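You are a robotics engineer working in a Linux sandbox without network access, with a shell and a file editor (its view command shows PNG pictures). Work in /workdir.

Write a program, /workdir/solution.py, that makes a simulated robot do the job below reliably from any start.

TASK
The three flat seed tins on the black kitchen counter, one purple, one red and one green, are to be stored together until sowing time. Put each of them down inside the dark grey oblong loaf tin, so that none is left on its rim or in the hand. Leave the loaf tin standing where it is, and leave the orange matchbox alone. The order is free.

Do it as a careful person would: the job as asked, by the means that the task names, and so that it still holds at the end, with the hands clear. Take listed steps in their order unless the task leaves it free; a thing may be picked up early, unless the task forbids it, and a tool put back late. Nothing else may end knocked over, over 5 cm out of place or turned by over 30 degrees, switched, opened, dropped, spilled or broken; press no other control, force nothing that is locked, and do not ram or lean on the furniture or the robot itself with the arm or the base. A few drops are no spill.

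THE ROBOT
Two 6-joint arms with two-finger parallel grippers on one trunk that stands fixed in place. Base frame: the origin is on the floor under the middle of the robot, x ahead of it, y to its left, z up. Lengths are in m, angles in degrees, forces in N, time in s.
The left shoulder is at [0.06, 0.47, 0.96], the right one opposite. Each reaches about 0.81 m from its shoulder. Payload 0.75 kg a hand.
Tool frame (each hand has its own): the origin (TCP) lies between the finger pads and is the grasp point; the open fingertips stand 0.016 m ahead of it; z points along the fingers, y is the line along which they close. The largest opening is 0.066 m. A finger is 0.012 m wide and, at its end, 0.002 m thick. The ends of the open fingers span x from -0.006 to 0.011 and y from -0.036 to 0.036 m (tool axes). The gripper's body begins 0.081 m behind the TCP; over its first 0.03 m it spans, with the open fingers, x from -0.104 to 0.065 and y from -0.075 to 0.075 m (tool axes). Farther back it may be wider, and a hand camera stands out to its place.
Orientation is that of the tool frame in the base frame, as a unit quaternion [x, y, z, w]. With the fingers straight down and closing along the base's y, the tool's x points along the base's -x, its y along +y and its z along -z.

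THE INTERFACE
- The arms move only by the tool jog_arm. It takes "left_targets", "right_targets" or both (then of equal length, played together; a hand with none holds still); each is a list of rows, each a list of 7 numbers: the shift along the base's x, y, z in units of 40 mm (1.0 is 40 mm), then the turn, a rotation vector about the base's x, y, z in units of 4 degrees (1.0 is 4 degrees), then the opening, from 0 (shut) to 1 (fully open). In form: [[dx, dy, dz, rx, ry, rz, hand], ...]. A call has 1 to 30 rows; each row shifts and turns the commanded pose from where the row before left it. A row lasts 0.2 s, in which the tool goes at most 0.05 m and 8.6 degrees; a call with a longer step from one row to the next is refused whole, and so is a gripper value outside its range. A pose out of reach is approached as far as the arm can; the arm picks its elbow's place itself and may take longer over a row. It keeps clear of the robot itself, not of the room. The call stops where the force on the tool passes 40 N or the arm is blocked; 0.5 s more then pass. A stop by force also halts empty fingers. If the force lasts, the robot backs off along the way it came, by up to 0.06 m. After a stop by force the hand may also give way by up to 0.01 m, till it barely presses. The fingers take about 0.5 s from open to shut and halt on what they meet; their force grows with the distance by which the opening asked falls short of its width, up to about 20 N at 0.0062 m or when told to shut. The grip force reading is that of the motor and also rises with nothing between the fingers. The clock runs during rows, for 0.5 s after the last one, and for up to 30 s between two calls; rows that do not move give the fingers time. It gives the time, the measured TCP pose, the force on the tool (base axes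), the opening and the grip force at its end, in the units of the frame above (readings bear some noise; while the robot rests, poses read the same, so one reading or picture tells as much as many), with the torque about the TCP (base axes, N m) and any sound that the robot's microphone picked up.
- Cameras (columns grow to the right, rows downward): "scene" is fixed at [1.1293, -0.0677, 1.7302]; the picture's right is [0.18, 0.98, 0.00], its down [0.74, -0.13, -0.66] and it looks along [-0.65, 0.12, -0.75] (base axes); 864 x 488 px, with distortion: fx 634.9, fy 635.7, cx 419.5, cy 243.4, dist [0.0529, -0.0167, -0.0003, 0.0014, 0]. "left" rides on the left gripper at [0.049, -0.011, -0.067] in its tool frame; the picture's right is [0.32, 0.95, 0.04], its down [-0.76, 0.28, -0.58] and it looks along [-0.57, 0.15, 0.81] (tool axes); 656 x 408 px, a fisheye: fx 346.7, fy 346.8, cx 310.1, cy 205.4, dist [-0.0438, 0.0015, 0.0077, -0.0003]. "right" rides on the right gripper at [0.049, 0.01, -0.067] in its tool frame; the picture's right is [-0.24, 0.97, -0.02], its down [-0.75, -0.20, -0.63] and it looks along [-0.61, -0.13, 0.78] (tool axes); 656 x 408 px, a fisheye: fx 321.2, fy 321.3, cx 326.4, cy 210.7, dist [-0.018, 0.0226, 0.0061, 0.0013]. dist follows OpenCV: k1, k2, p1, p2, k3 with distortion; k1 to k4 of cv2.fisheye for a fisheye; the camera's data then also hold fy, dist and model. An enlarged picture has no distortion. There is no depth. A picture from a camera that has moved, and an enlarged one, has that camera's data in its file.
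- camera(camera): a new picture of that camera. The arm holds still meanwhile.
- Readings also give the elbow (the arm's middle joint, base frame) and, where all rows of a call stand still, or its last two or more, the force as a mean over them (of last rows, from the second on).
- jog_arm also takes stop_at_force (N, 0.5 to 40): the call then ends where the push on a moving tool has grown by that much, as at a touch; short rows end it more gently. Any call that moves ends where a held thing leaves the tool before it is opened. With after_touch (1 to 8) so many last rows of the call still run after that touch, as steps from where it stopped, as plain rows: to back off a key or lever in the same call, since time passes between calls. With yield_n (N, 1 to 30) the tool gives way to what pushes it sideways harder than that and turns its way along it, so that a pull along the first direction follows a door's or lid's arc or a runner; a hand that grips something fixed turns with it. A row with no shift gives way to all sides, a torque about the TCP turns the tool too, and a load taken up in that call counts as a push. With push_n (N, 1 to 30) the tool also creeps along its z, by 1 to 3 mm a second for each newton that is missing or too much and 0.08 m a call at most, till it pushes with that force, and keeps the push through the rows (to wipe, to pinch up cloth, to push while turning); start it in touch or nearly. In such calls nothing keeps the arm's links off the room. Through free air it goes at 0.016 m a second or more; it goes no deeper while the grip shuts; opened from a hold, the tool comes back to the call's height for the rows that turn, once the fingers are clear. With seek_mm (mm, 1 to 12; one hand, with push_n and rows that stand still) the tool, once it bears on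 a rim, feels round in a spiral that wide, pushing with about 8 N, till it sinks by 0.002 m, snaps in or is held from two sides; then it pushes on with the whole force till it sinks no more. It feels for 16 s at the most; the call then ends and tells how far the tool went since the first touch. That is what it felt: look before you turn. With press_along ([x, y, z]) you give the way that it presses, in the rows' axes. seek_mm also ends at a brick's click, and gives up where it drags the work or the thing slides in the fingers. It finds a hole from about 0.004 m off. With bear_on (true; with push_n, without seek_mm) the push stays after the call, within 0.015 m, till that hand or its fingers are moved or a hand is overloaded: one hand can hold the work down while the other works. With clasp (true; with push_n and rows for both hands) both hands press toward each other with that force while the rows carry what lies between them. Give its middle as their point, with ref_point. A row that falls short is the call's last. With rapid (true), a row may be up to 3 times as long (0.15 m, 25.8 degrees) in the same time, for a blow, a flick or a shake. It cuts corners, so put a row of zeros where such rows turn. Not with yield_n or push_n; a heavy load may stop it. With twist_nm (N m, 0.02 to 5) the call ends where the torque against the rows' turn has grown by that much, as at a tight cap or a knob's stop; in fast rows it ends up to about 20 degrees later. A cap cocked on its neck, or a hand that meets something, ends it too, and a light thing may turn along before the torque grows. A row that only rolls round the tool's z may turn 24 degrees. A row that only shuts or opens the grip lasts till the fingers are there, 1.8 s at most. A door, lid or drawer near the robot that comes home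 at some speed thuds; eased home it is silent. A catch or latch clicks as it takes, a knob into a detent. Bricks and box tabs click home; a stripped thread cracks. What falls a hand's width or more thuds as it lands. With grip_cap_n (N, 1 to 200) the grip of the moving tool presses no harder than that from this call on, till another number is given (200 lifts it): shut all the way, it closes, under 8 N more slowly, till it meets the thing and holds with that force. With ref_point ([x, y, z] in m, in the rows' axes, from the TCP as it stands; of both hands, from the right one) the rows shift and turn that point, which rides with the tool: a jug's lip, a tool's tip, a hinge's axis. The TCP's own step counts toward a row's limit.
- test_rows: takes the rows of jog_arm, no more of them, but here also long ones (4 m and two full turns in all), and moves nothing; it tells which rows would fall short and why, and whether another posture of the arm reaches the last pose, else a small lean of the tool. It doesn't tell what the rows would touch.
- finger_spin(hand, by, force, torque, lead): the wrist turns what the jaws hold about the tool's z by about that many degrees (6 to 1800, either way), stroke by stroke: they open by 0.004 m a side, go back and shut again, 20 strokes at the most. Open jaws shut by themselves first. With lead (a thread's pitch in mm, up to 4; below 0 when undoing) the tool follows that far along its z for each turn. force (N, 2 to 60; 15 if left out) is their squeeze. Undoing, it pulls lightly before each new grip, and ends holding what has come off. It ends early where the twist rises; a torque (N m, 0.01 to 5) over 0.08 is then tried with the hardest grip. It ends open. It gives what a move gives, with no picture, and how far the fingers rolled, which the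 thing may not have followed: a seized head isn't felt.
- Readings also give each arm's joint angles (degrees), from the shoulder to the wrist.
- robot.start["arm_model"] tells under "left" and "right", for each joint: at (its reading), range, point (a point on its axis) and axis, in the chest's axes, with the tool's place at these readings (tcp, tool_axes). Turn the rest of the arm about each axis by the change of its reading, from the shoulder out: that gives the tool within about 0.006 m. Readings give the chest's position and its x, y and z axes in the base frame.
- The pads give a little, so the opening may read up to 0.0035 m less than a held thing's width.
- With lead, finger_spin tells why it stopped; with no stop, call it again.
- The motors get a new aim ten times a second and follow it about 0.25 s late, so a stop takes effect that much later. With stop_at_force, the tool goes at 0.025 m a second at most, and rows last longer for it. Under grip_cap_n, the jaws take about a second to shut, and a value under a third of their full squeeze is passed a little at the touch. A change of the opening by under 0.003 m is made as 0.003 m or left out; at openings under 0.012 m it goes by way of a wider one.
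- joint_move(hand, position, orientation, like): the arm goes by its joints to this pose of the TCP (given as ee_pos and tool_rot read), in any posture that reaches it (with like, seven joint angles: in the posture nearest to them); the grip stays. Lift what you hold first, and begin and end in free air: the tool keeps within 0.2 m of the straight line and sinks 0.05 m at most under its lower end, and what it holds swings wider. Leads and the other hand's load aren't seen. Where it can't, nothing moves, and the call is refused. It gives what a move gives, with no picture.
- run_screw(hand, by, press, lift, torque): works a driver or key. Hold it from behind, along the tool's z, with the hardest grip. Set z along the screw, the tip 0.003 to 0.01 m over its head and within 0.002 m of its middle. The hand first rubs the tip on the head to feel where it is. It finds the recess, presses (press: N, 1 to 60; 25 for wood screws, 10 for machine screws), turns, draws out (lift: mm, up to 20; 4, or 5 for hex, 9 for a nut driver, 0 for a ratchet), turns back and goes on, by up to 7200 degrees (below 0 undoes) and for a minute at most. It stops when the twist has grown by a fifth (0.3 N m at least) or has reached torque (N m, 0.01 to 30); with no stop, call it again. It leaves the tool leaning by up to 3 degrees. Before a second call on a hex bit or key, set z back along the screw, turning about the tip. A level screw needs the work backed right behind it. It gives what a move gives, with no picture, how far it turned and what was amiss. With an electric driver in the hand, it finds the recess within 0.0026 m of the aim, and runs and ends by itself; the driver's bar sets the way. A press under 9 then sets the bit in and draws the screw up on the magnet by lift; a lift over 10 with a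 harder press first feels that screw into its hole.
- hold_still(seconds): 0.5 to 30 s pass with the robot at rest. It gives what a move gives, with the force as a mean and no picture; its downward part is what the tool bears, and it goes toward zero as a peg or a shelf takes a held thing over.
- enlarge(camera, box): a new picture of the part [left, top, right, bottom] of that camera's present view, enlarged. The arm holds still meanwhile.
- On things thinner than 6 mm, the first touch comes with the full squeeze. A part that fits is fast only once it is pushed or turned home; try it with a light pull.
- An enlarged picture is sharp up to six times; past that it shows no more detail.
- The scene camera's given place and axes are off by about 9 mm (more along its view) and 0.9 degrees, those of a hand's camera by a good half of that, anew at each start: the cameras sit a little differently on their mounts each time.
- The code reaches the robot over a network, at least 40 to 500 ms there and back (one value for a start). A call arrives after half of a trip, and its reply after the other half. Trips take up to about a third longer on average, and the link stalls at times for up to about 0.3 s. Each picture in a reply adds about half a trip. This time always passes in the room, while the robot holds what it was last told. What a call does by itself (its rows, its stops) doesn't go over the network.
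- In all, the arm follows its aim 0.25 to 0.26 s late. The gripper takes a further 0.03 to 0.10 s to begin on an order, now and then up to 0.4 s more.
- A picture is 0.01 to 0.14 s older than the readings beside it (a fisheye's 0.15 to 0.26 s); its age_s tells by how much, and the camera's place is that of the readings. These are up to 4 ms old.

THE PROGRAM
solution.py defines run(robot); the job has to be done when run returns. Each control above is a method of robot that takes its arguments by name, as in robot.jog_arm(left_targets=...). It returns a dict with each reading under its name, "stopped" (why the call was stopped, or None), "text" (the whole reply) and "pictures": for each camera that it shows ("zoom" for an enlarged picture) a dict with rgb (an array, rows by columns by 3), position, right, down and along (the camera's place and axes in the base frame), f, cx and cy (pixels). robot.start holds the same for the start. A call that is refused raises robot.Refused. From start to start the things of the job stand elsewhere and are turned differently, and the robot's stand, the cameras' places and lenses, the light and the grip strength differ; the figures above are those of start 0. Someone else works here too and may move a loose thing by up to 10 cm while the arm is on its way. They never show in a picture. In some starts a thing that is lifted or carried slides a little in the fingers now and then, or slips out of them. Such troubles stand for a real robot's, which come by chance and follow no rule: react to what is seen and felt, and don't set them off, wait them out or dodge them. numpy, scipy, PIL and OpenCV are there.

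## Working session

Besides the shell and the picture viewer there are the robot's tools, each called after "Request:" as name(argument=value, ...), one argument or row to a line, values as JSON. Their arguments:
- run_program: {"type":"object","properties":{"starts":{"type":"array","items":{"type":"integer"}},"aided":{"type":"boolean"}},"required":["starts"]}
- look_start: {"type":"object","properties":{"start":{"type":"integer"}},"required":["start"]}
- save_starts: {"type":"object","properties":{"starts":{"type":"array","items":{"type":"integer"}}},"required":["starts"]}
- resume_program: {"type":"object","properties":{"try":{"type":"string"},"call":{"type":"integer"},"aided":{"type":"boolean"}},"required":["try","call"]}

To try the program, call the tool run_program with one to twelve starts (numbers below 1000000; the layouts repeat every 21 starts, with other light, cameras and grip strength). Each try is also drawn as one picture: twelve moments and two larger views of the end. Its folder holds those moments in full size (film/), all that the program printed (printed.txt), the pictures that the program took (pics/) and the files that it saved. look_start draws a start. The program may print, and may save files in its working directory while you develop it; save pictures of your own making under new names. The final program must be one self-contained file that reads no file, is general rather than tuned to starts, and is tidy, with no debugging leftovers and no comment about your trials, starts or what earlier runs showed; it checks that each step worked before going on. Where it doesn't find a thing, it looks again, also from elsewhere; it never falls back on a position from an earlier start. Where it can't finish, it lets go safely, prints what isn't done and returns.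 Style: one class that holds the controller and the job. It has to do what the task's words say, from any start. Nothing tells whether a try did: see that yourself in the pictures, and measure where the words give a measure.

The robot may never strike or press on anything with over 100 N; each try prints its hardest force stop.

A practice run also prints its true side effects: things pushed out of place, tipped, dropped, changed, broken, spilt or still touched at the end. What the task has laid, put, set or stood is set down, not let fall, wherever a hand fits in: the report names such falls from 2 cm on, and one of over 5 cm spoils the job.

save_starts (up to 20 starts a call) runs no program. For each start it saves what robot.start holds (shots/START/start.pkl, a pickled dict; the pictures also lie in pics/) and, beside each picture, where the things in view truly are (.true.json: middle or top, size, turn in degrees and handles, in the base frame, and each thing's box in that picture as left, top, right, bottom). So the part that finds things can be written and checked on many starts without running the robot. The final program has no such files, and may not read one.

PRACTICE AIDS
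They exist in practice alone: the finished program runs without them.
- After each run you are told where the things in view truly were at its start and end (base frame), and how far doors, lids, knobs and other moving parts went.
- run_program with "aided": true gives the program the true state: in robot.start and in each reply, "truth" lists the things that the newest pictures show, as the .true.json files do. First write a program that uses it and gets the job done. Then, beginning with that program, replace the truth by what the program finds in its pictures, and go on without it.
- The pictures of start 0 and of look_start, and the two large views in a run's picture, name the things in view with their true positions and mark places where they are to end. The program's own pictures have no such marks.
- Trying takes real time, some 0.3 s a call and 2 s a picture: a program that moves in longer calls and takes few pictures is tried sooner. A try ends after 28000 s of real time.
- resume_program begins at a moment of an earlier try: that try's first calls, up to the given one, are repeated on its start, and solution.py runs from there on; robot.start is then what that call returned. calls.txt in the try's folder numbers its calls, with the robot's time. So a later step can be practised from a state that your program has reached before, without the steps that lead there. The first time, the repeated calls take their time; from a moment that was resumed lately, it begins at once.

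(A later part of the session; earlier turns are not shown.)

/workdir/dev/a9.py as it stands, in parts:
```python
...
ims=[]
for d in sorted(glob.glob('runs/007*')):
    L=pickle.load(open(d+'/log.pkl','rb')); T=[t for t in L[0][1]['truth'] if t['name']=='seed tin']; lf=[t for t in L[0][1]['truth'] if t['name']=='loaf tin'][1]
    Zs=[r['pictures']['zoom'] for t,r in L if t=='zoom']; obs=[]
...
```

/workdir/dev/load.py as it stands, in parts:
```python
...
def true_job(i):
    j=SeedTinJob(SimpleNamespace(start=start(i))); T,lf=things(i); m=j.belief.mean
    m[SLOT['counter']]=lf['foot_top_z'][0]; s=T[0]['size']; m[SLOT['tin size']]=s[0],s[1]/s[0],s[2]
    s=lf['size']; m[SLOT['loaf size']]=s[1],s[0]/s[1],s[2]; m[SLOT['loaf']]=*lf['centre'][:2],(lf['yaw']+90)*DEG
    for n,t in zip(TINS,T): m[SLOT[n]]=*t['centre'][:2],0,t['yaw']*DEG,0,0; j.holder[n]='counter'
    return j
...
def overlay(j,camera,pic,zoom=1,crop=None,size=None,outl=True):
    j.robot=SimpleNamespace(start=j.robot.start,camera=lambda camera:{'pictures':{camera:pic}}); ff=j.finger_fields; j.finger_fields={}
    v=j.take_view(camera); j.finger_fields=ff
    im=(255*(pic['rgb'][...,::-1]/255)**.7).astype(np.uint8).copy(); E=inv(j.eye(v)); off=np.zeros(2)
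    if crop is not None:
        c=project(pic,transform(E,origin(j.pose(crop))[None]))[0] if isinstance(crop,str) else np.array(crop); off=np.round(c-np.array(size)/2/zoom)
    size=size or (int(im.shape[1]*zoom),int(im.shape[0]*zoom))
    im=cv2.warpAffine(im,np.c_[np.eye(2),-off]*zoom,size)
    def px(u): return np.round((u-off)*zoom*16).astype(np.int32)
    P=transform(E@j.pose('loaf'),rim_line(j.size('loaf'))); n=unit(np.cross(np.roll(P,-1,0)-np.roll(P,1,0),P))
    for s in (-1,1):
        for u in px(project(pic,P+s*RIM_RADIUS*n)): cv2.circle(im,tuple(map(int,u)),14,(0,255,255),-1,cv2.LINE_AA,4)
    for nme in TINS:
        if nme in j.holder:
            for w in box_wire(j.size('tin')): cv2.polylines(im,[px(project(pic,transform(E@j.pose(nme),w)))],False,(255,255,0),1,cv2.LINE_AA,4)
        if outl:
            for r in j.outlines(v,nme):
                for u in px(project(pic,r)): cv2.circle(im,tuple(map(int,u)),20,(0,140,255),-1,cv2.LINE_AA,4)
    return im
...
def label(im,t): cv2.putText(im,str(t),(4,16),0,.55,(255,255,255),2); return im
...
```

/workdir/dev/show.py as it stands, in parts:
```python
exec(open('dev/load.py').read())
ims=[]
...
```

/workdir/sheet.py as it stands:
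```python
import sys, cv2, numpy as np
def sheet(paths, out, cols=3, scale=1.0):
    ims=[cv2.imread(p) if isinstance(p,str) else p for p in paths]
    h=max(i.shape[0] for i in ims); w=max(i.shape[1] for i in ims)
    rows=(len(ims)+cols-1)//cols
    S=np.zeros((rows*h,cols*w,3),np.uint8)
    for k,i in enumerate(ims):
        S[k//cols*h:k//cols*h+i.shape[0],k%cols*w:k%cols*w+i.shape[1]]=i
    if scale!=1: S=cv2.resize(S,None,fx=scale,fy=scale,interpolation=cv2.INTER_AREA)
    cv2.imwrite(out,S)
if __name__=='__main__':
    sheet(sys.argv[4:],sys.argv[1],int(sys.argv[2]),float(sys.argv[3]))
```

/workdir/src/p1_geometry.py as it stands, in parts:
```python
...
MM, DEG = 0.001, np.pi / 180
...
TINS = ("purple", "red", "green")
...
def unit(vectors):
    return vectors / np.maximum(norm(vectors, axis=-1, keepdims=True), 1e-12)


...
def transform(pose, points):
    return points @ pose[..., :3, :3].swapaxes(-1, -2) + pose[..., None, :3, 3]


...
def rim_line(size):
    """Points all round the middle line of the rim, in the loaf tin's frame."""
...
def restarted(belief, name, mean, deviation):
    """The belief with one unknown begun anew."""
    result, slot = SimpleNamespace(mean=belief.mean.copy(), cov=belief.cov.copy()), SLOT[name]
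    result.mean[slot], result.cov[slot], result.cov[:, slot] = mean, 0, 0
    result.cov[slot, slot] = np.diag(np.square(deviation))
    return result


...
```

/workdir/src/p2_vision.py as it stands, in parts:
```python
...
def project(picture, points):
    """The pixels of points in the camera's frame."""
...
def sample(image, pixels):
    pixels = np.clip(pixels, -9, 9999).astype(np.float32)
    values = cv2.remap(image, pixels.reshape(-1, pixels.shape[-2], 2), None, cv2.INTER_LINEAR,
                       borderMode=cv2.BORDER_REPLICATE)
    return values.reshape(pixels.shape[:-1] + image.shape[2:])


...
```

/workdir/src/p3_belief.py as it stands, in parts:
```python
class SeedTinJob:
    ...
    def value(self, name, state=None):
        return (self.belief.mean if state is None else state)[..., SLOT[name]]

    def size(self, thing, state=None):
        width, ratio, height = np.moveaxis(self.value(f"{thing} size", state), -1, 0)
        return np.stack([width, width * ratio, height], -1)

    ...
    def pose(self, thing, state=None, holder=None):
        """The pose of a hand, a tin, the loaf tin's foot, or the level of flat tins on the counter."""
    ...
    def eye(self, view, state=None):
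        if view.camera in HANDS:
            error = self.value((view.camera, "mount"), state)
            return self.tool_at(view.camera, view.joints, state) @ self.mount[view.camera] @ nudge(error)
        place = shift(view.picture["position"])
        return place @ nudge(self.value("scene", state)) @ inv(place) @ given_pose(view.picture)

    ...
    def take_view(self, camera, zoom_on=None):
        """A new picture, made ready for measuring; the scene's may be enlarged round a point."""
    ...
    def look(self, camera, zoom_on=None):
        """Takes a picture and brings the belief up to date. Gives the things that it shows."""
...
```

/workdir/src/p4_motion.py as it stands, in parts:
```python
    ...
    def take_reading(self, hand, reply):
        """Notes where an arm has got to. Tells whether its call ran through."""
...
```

View /workdir/pics/a.png

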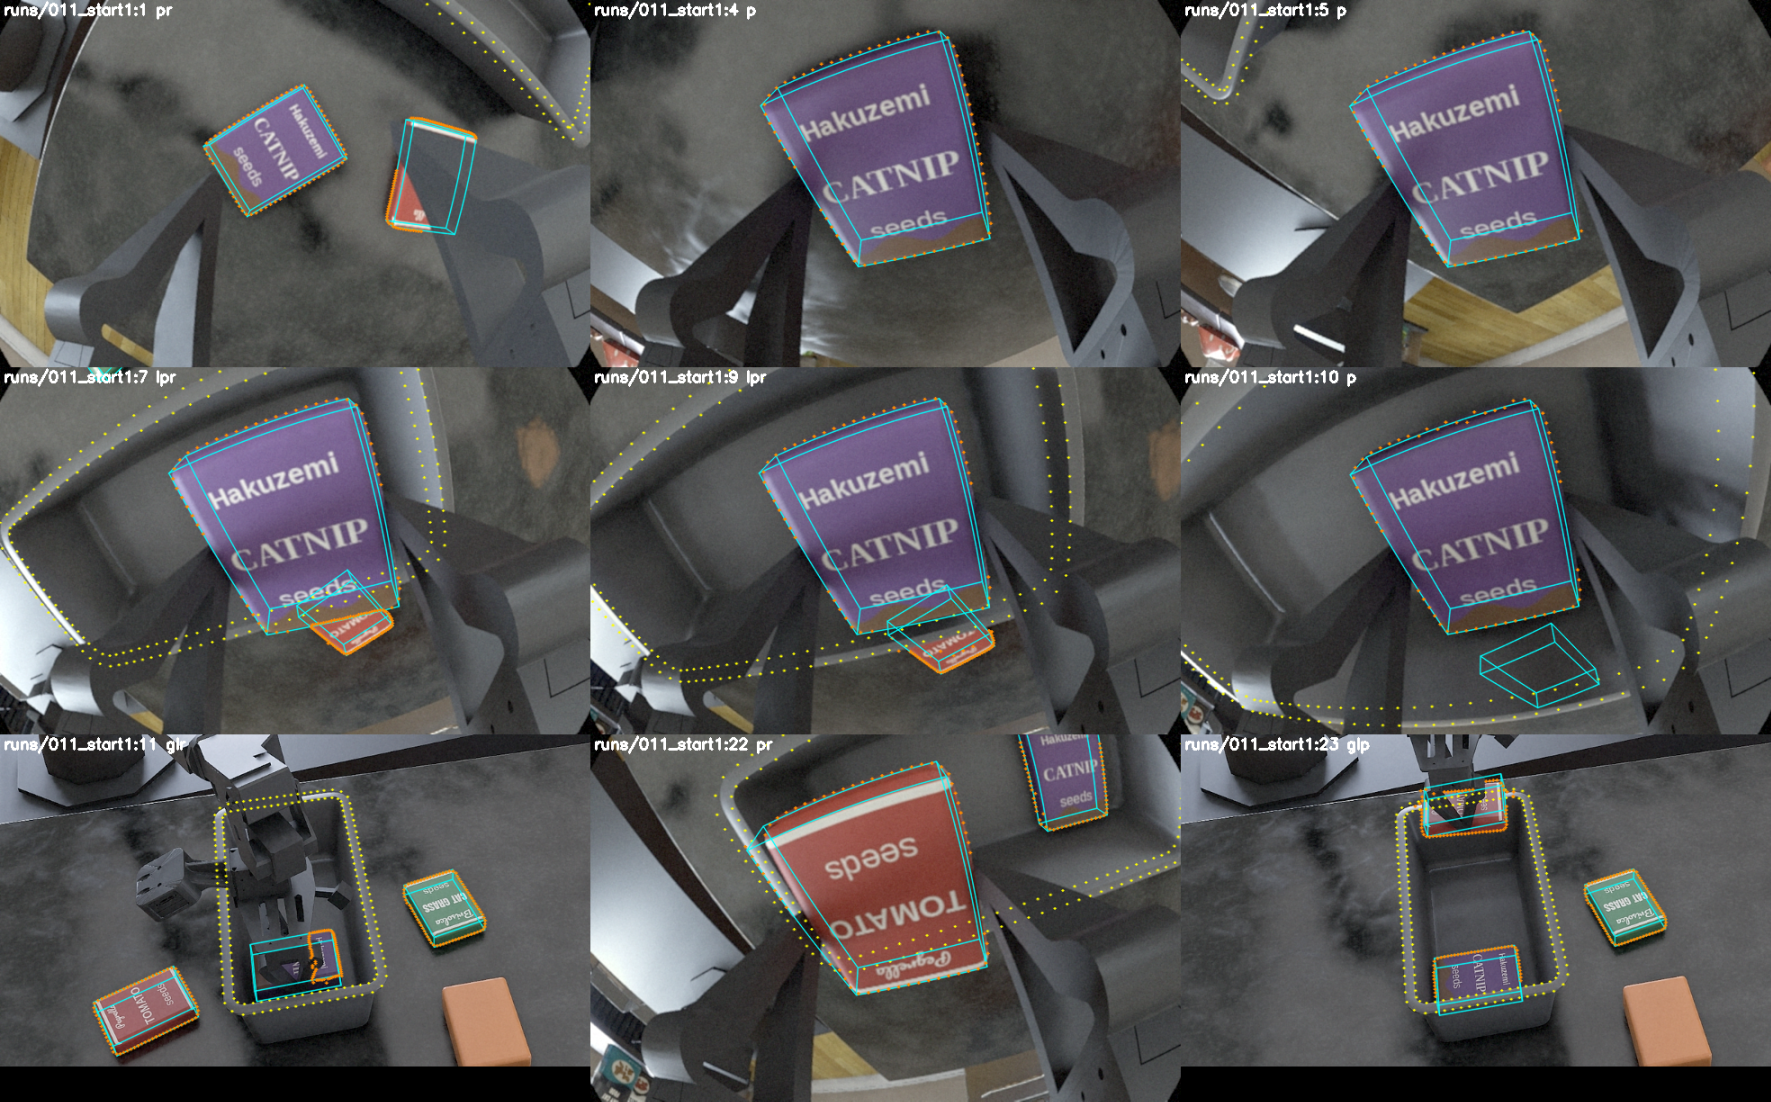

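```bash
cd /workdir && cat > dev/t_rim2.py <<'E'
exec(open('dev/load.py').read())
strips=[];ims=[]
for d in sorted(glob.glob('runs/007*')):
    L=pickle.load(open(d+'/log.pkl','rb')); i=int(d.split('start')[1]); j=true_job(i); j.loaf_found=False
    for n,s in [('counter',[1e-4]),('loaf',[1e-4]*3),('loaf size',[1e-4]*3),('tin size',[4e-4,.01,4e-4])]+[(n,[3e-4,3e-4,1e-4,.005,1e-3,1e-3]) for n in TINS]: j.belief=restarted(j.belief,n,j.value(n),s)
    j.find_tin=lambda *a:False; j.find_loaf=lambda v:False; cnt=0; z=0
    for t,r in L:
        if t.startswith('go'): j.take_reading(r['hand'],r)
        if t in('cam','zoom'):
            c=list(r['pictures'])[0]; pic=r['pictures'][c]; c='scene' if c=='zoom' else c
            j.robot=SimpleNamespace(start=j.robot.start,camera=lambda camera:{'pictures':{camera:pic}}); seen=j.look(c); v=j.take_view(c)
            if len(seen)<2: continue
            ring=rim_line(j.size('loaf')); ring=np.linspace(ring,np.roll(ring,-1,0),5,endpoint=False).swapaxes(0,1).reshape(-1,3)
            E=inv(j.eye(v))@j.pose('loaf'); P=transform(E,ring); al=unit(np.roll(P,-3,0)-np.roll(P,3,0)); ac=unit(np.cross(al,P))
            vis=sample(v.hidden,project(pic,P))==0
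            if vis.mean()<.5 or cnt>=6: continue
            cnt+=1; st=np.arange(-14,14.1,.25)*MM
            S=sample(pic['rgb'],project(pic,P[None]+st[:,None,None]*ac[None]))*vis[None,:,None]
            S=(255*np.clip(S[...,::-1]/170,0,1)**.7).astype(np.uint8); S=cv2.resize(S,None,fx=1.4,fy=1)
            for y in (56-17,56+17): S[y,::6]=(0,255,255)
            strips.append(label(S,f'{i}{c[0]}{len(seen)}'))
sheet(strips,'pics/a.png',3)
E
python3 dev/t_rim2.py
```

```text
(no output)
```

View /workdir/pics/a.png

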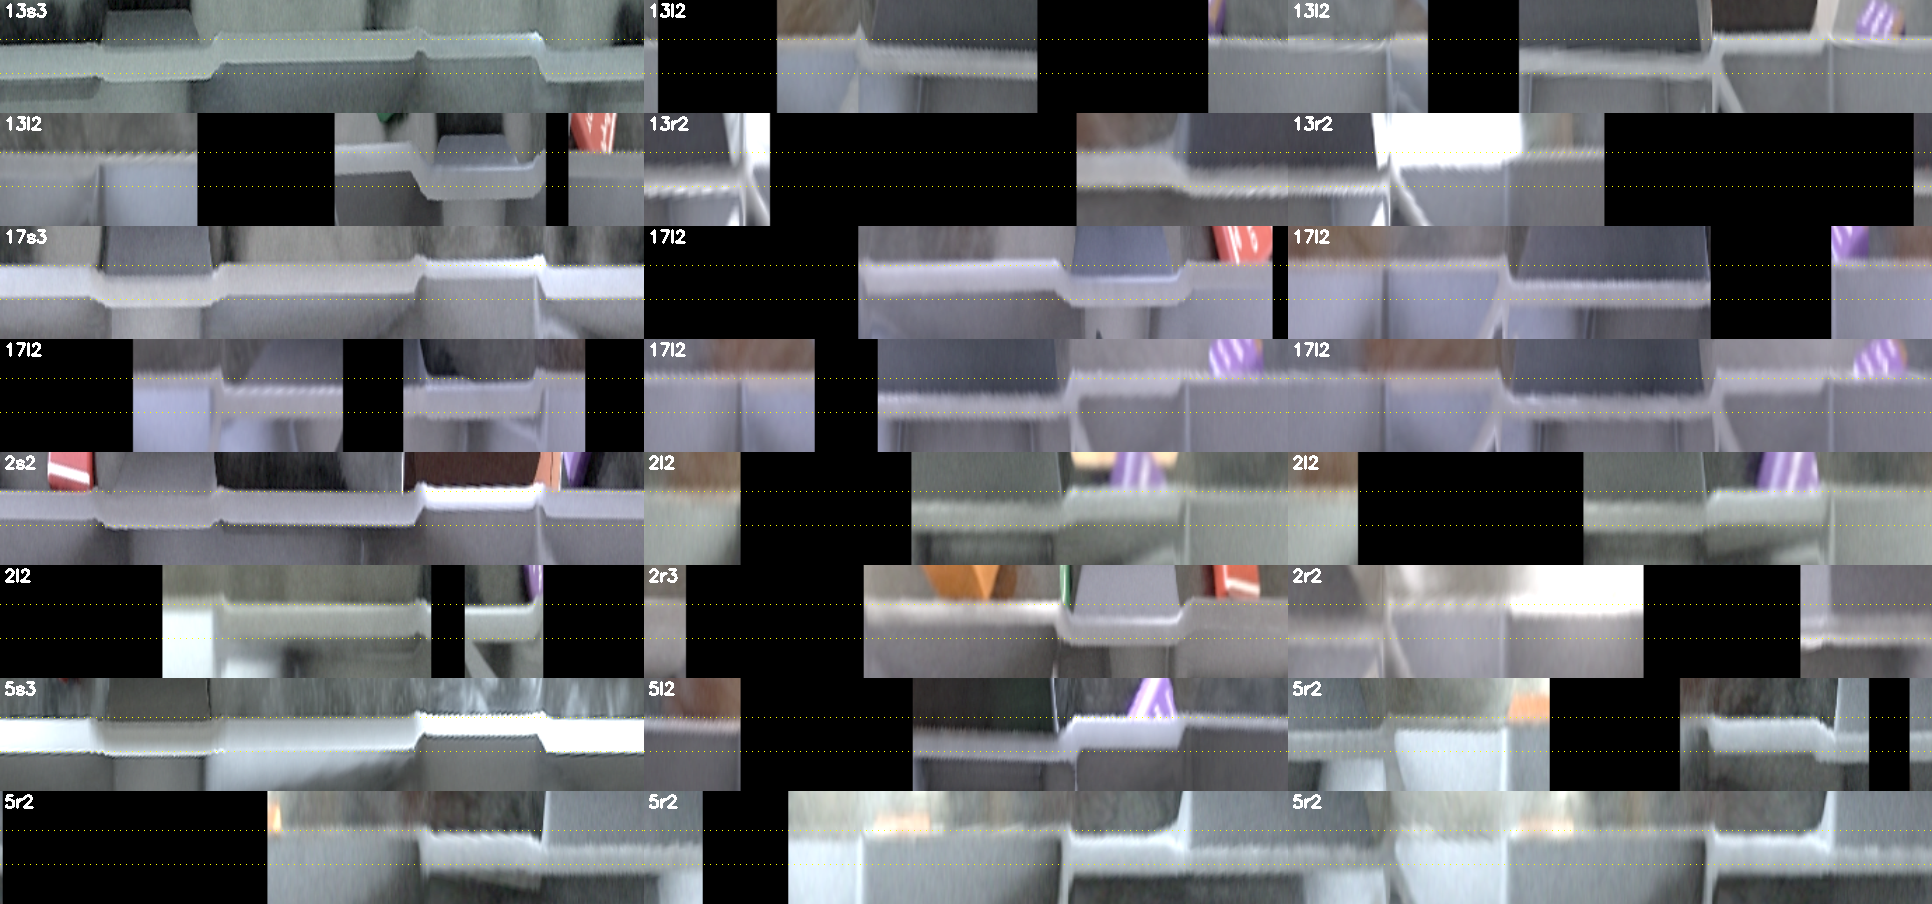

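```bash
cd /workdir && sed -i 's/P=transform(E,ring); al=/P=transform(E,ring+[0,0,RIM_RADIUS-.0004]); al=/; s/ac=unit(np.cross(al,P))/ac=unit(np.cross(al,-E[:3,2]))/; s/if vis.mean()<.5 or cnt>=6/if vis.mean()<.45 or cnt>=5 or np.mean(-unit(P)@E[:3,2])<.45/' dev/t_rim2.py && python3 dev/t_rim2.py
```

```text
(no output)
```

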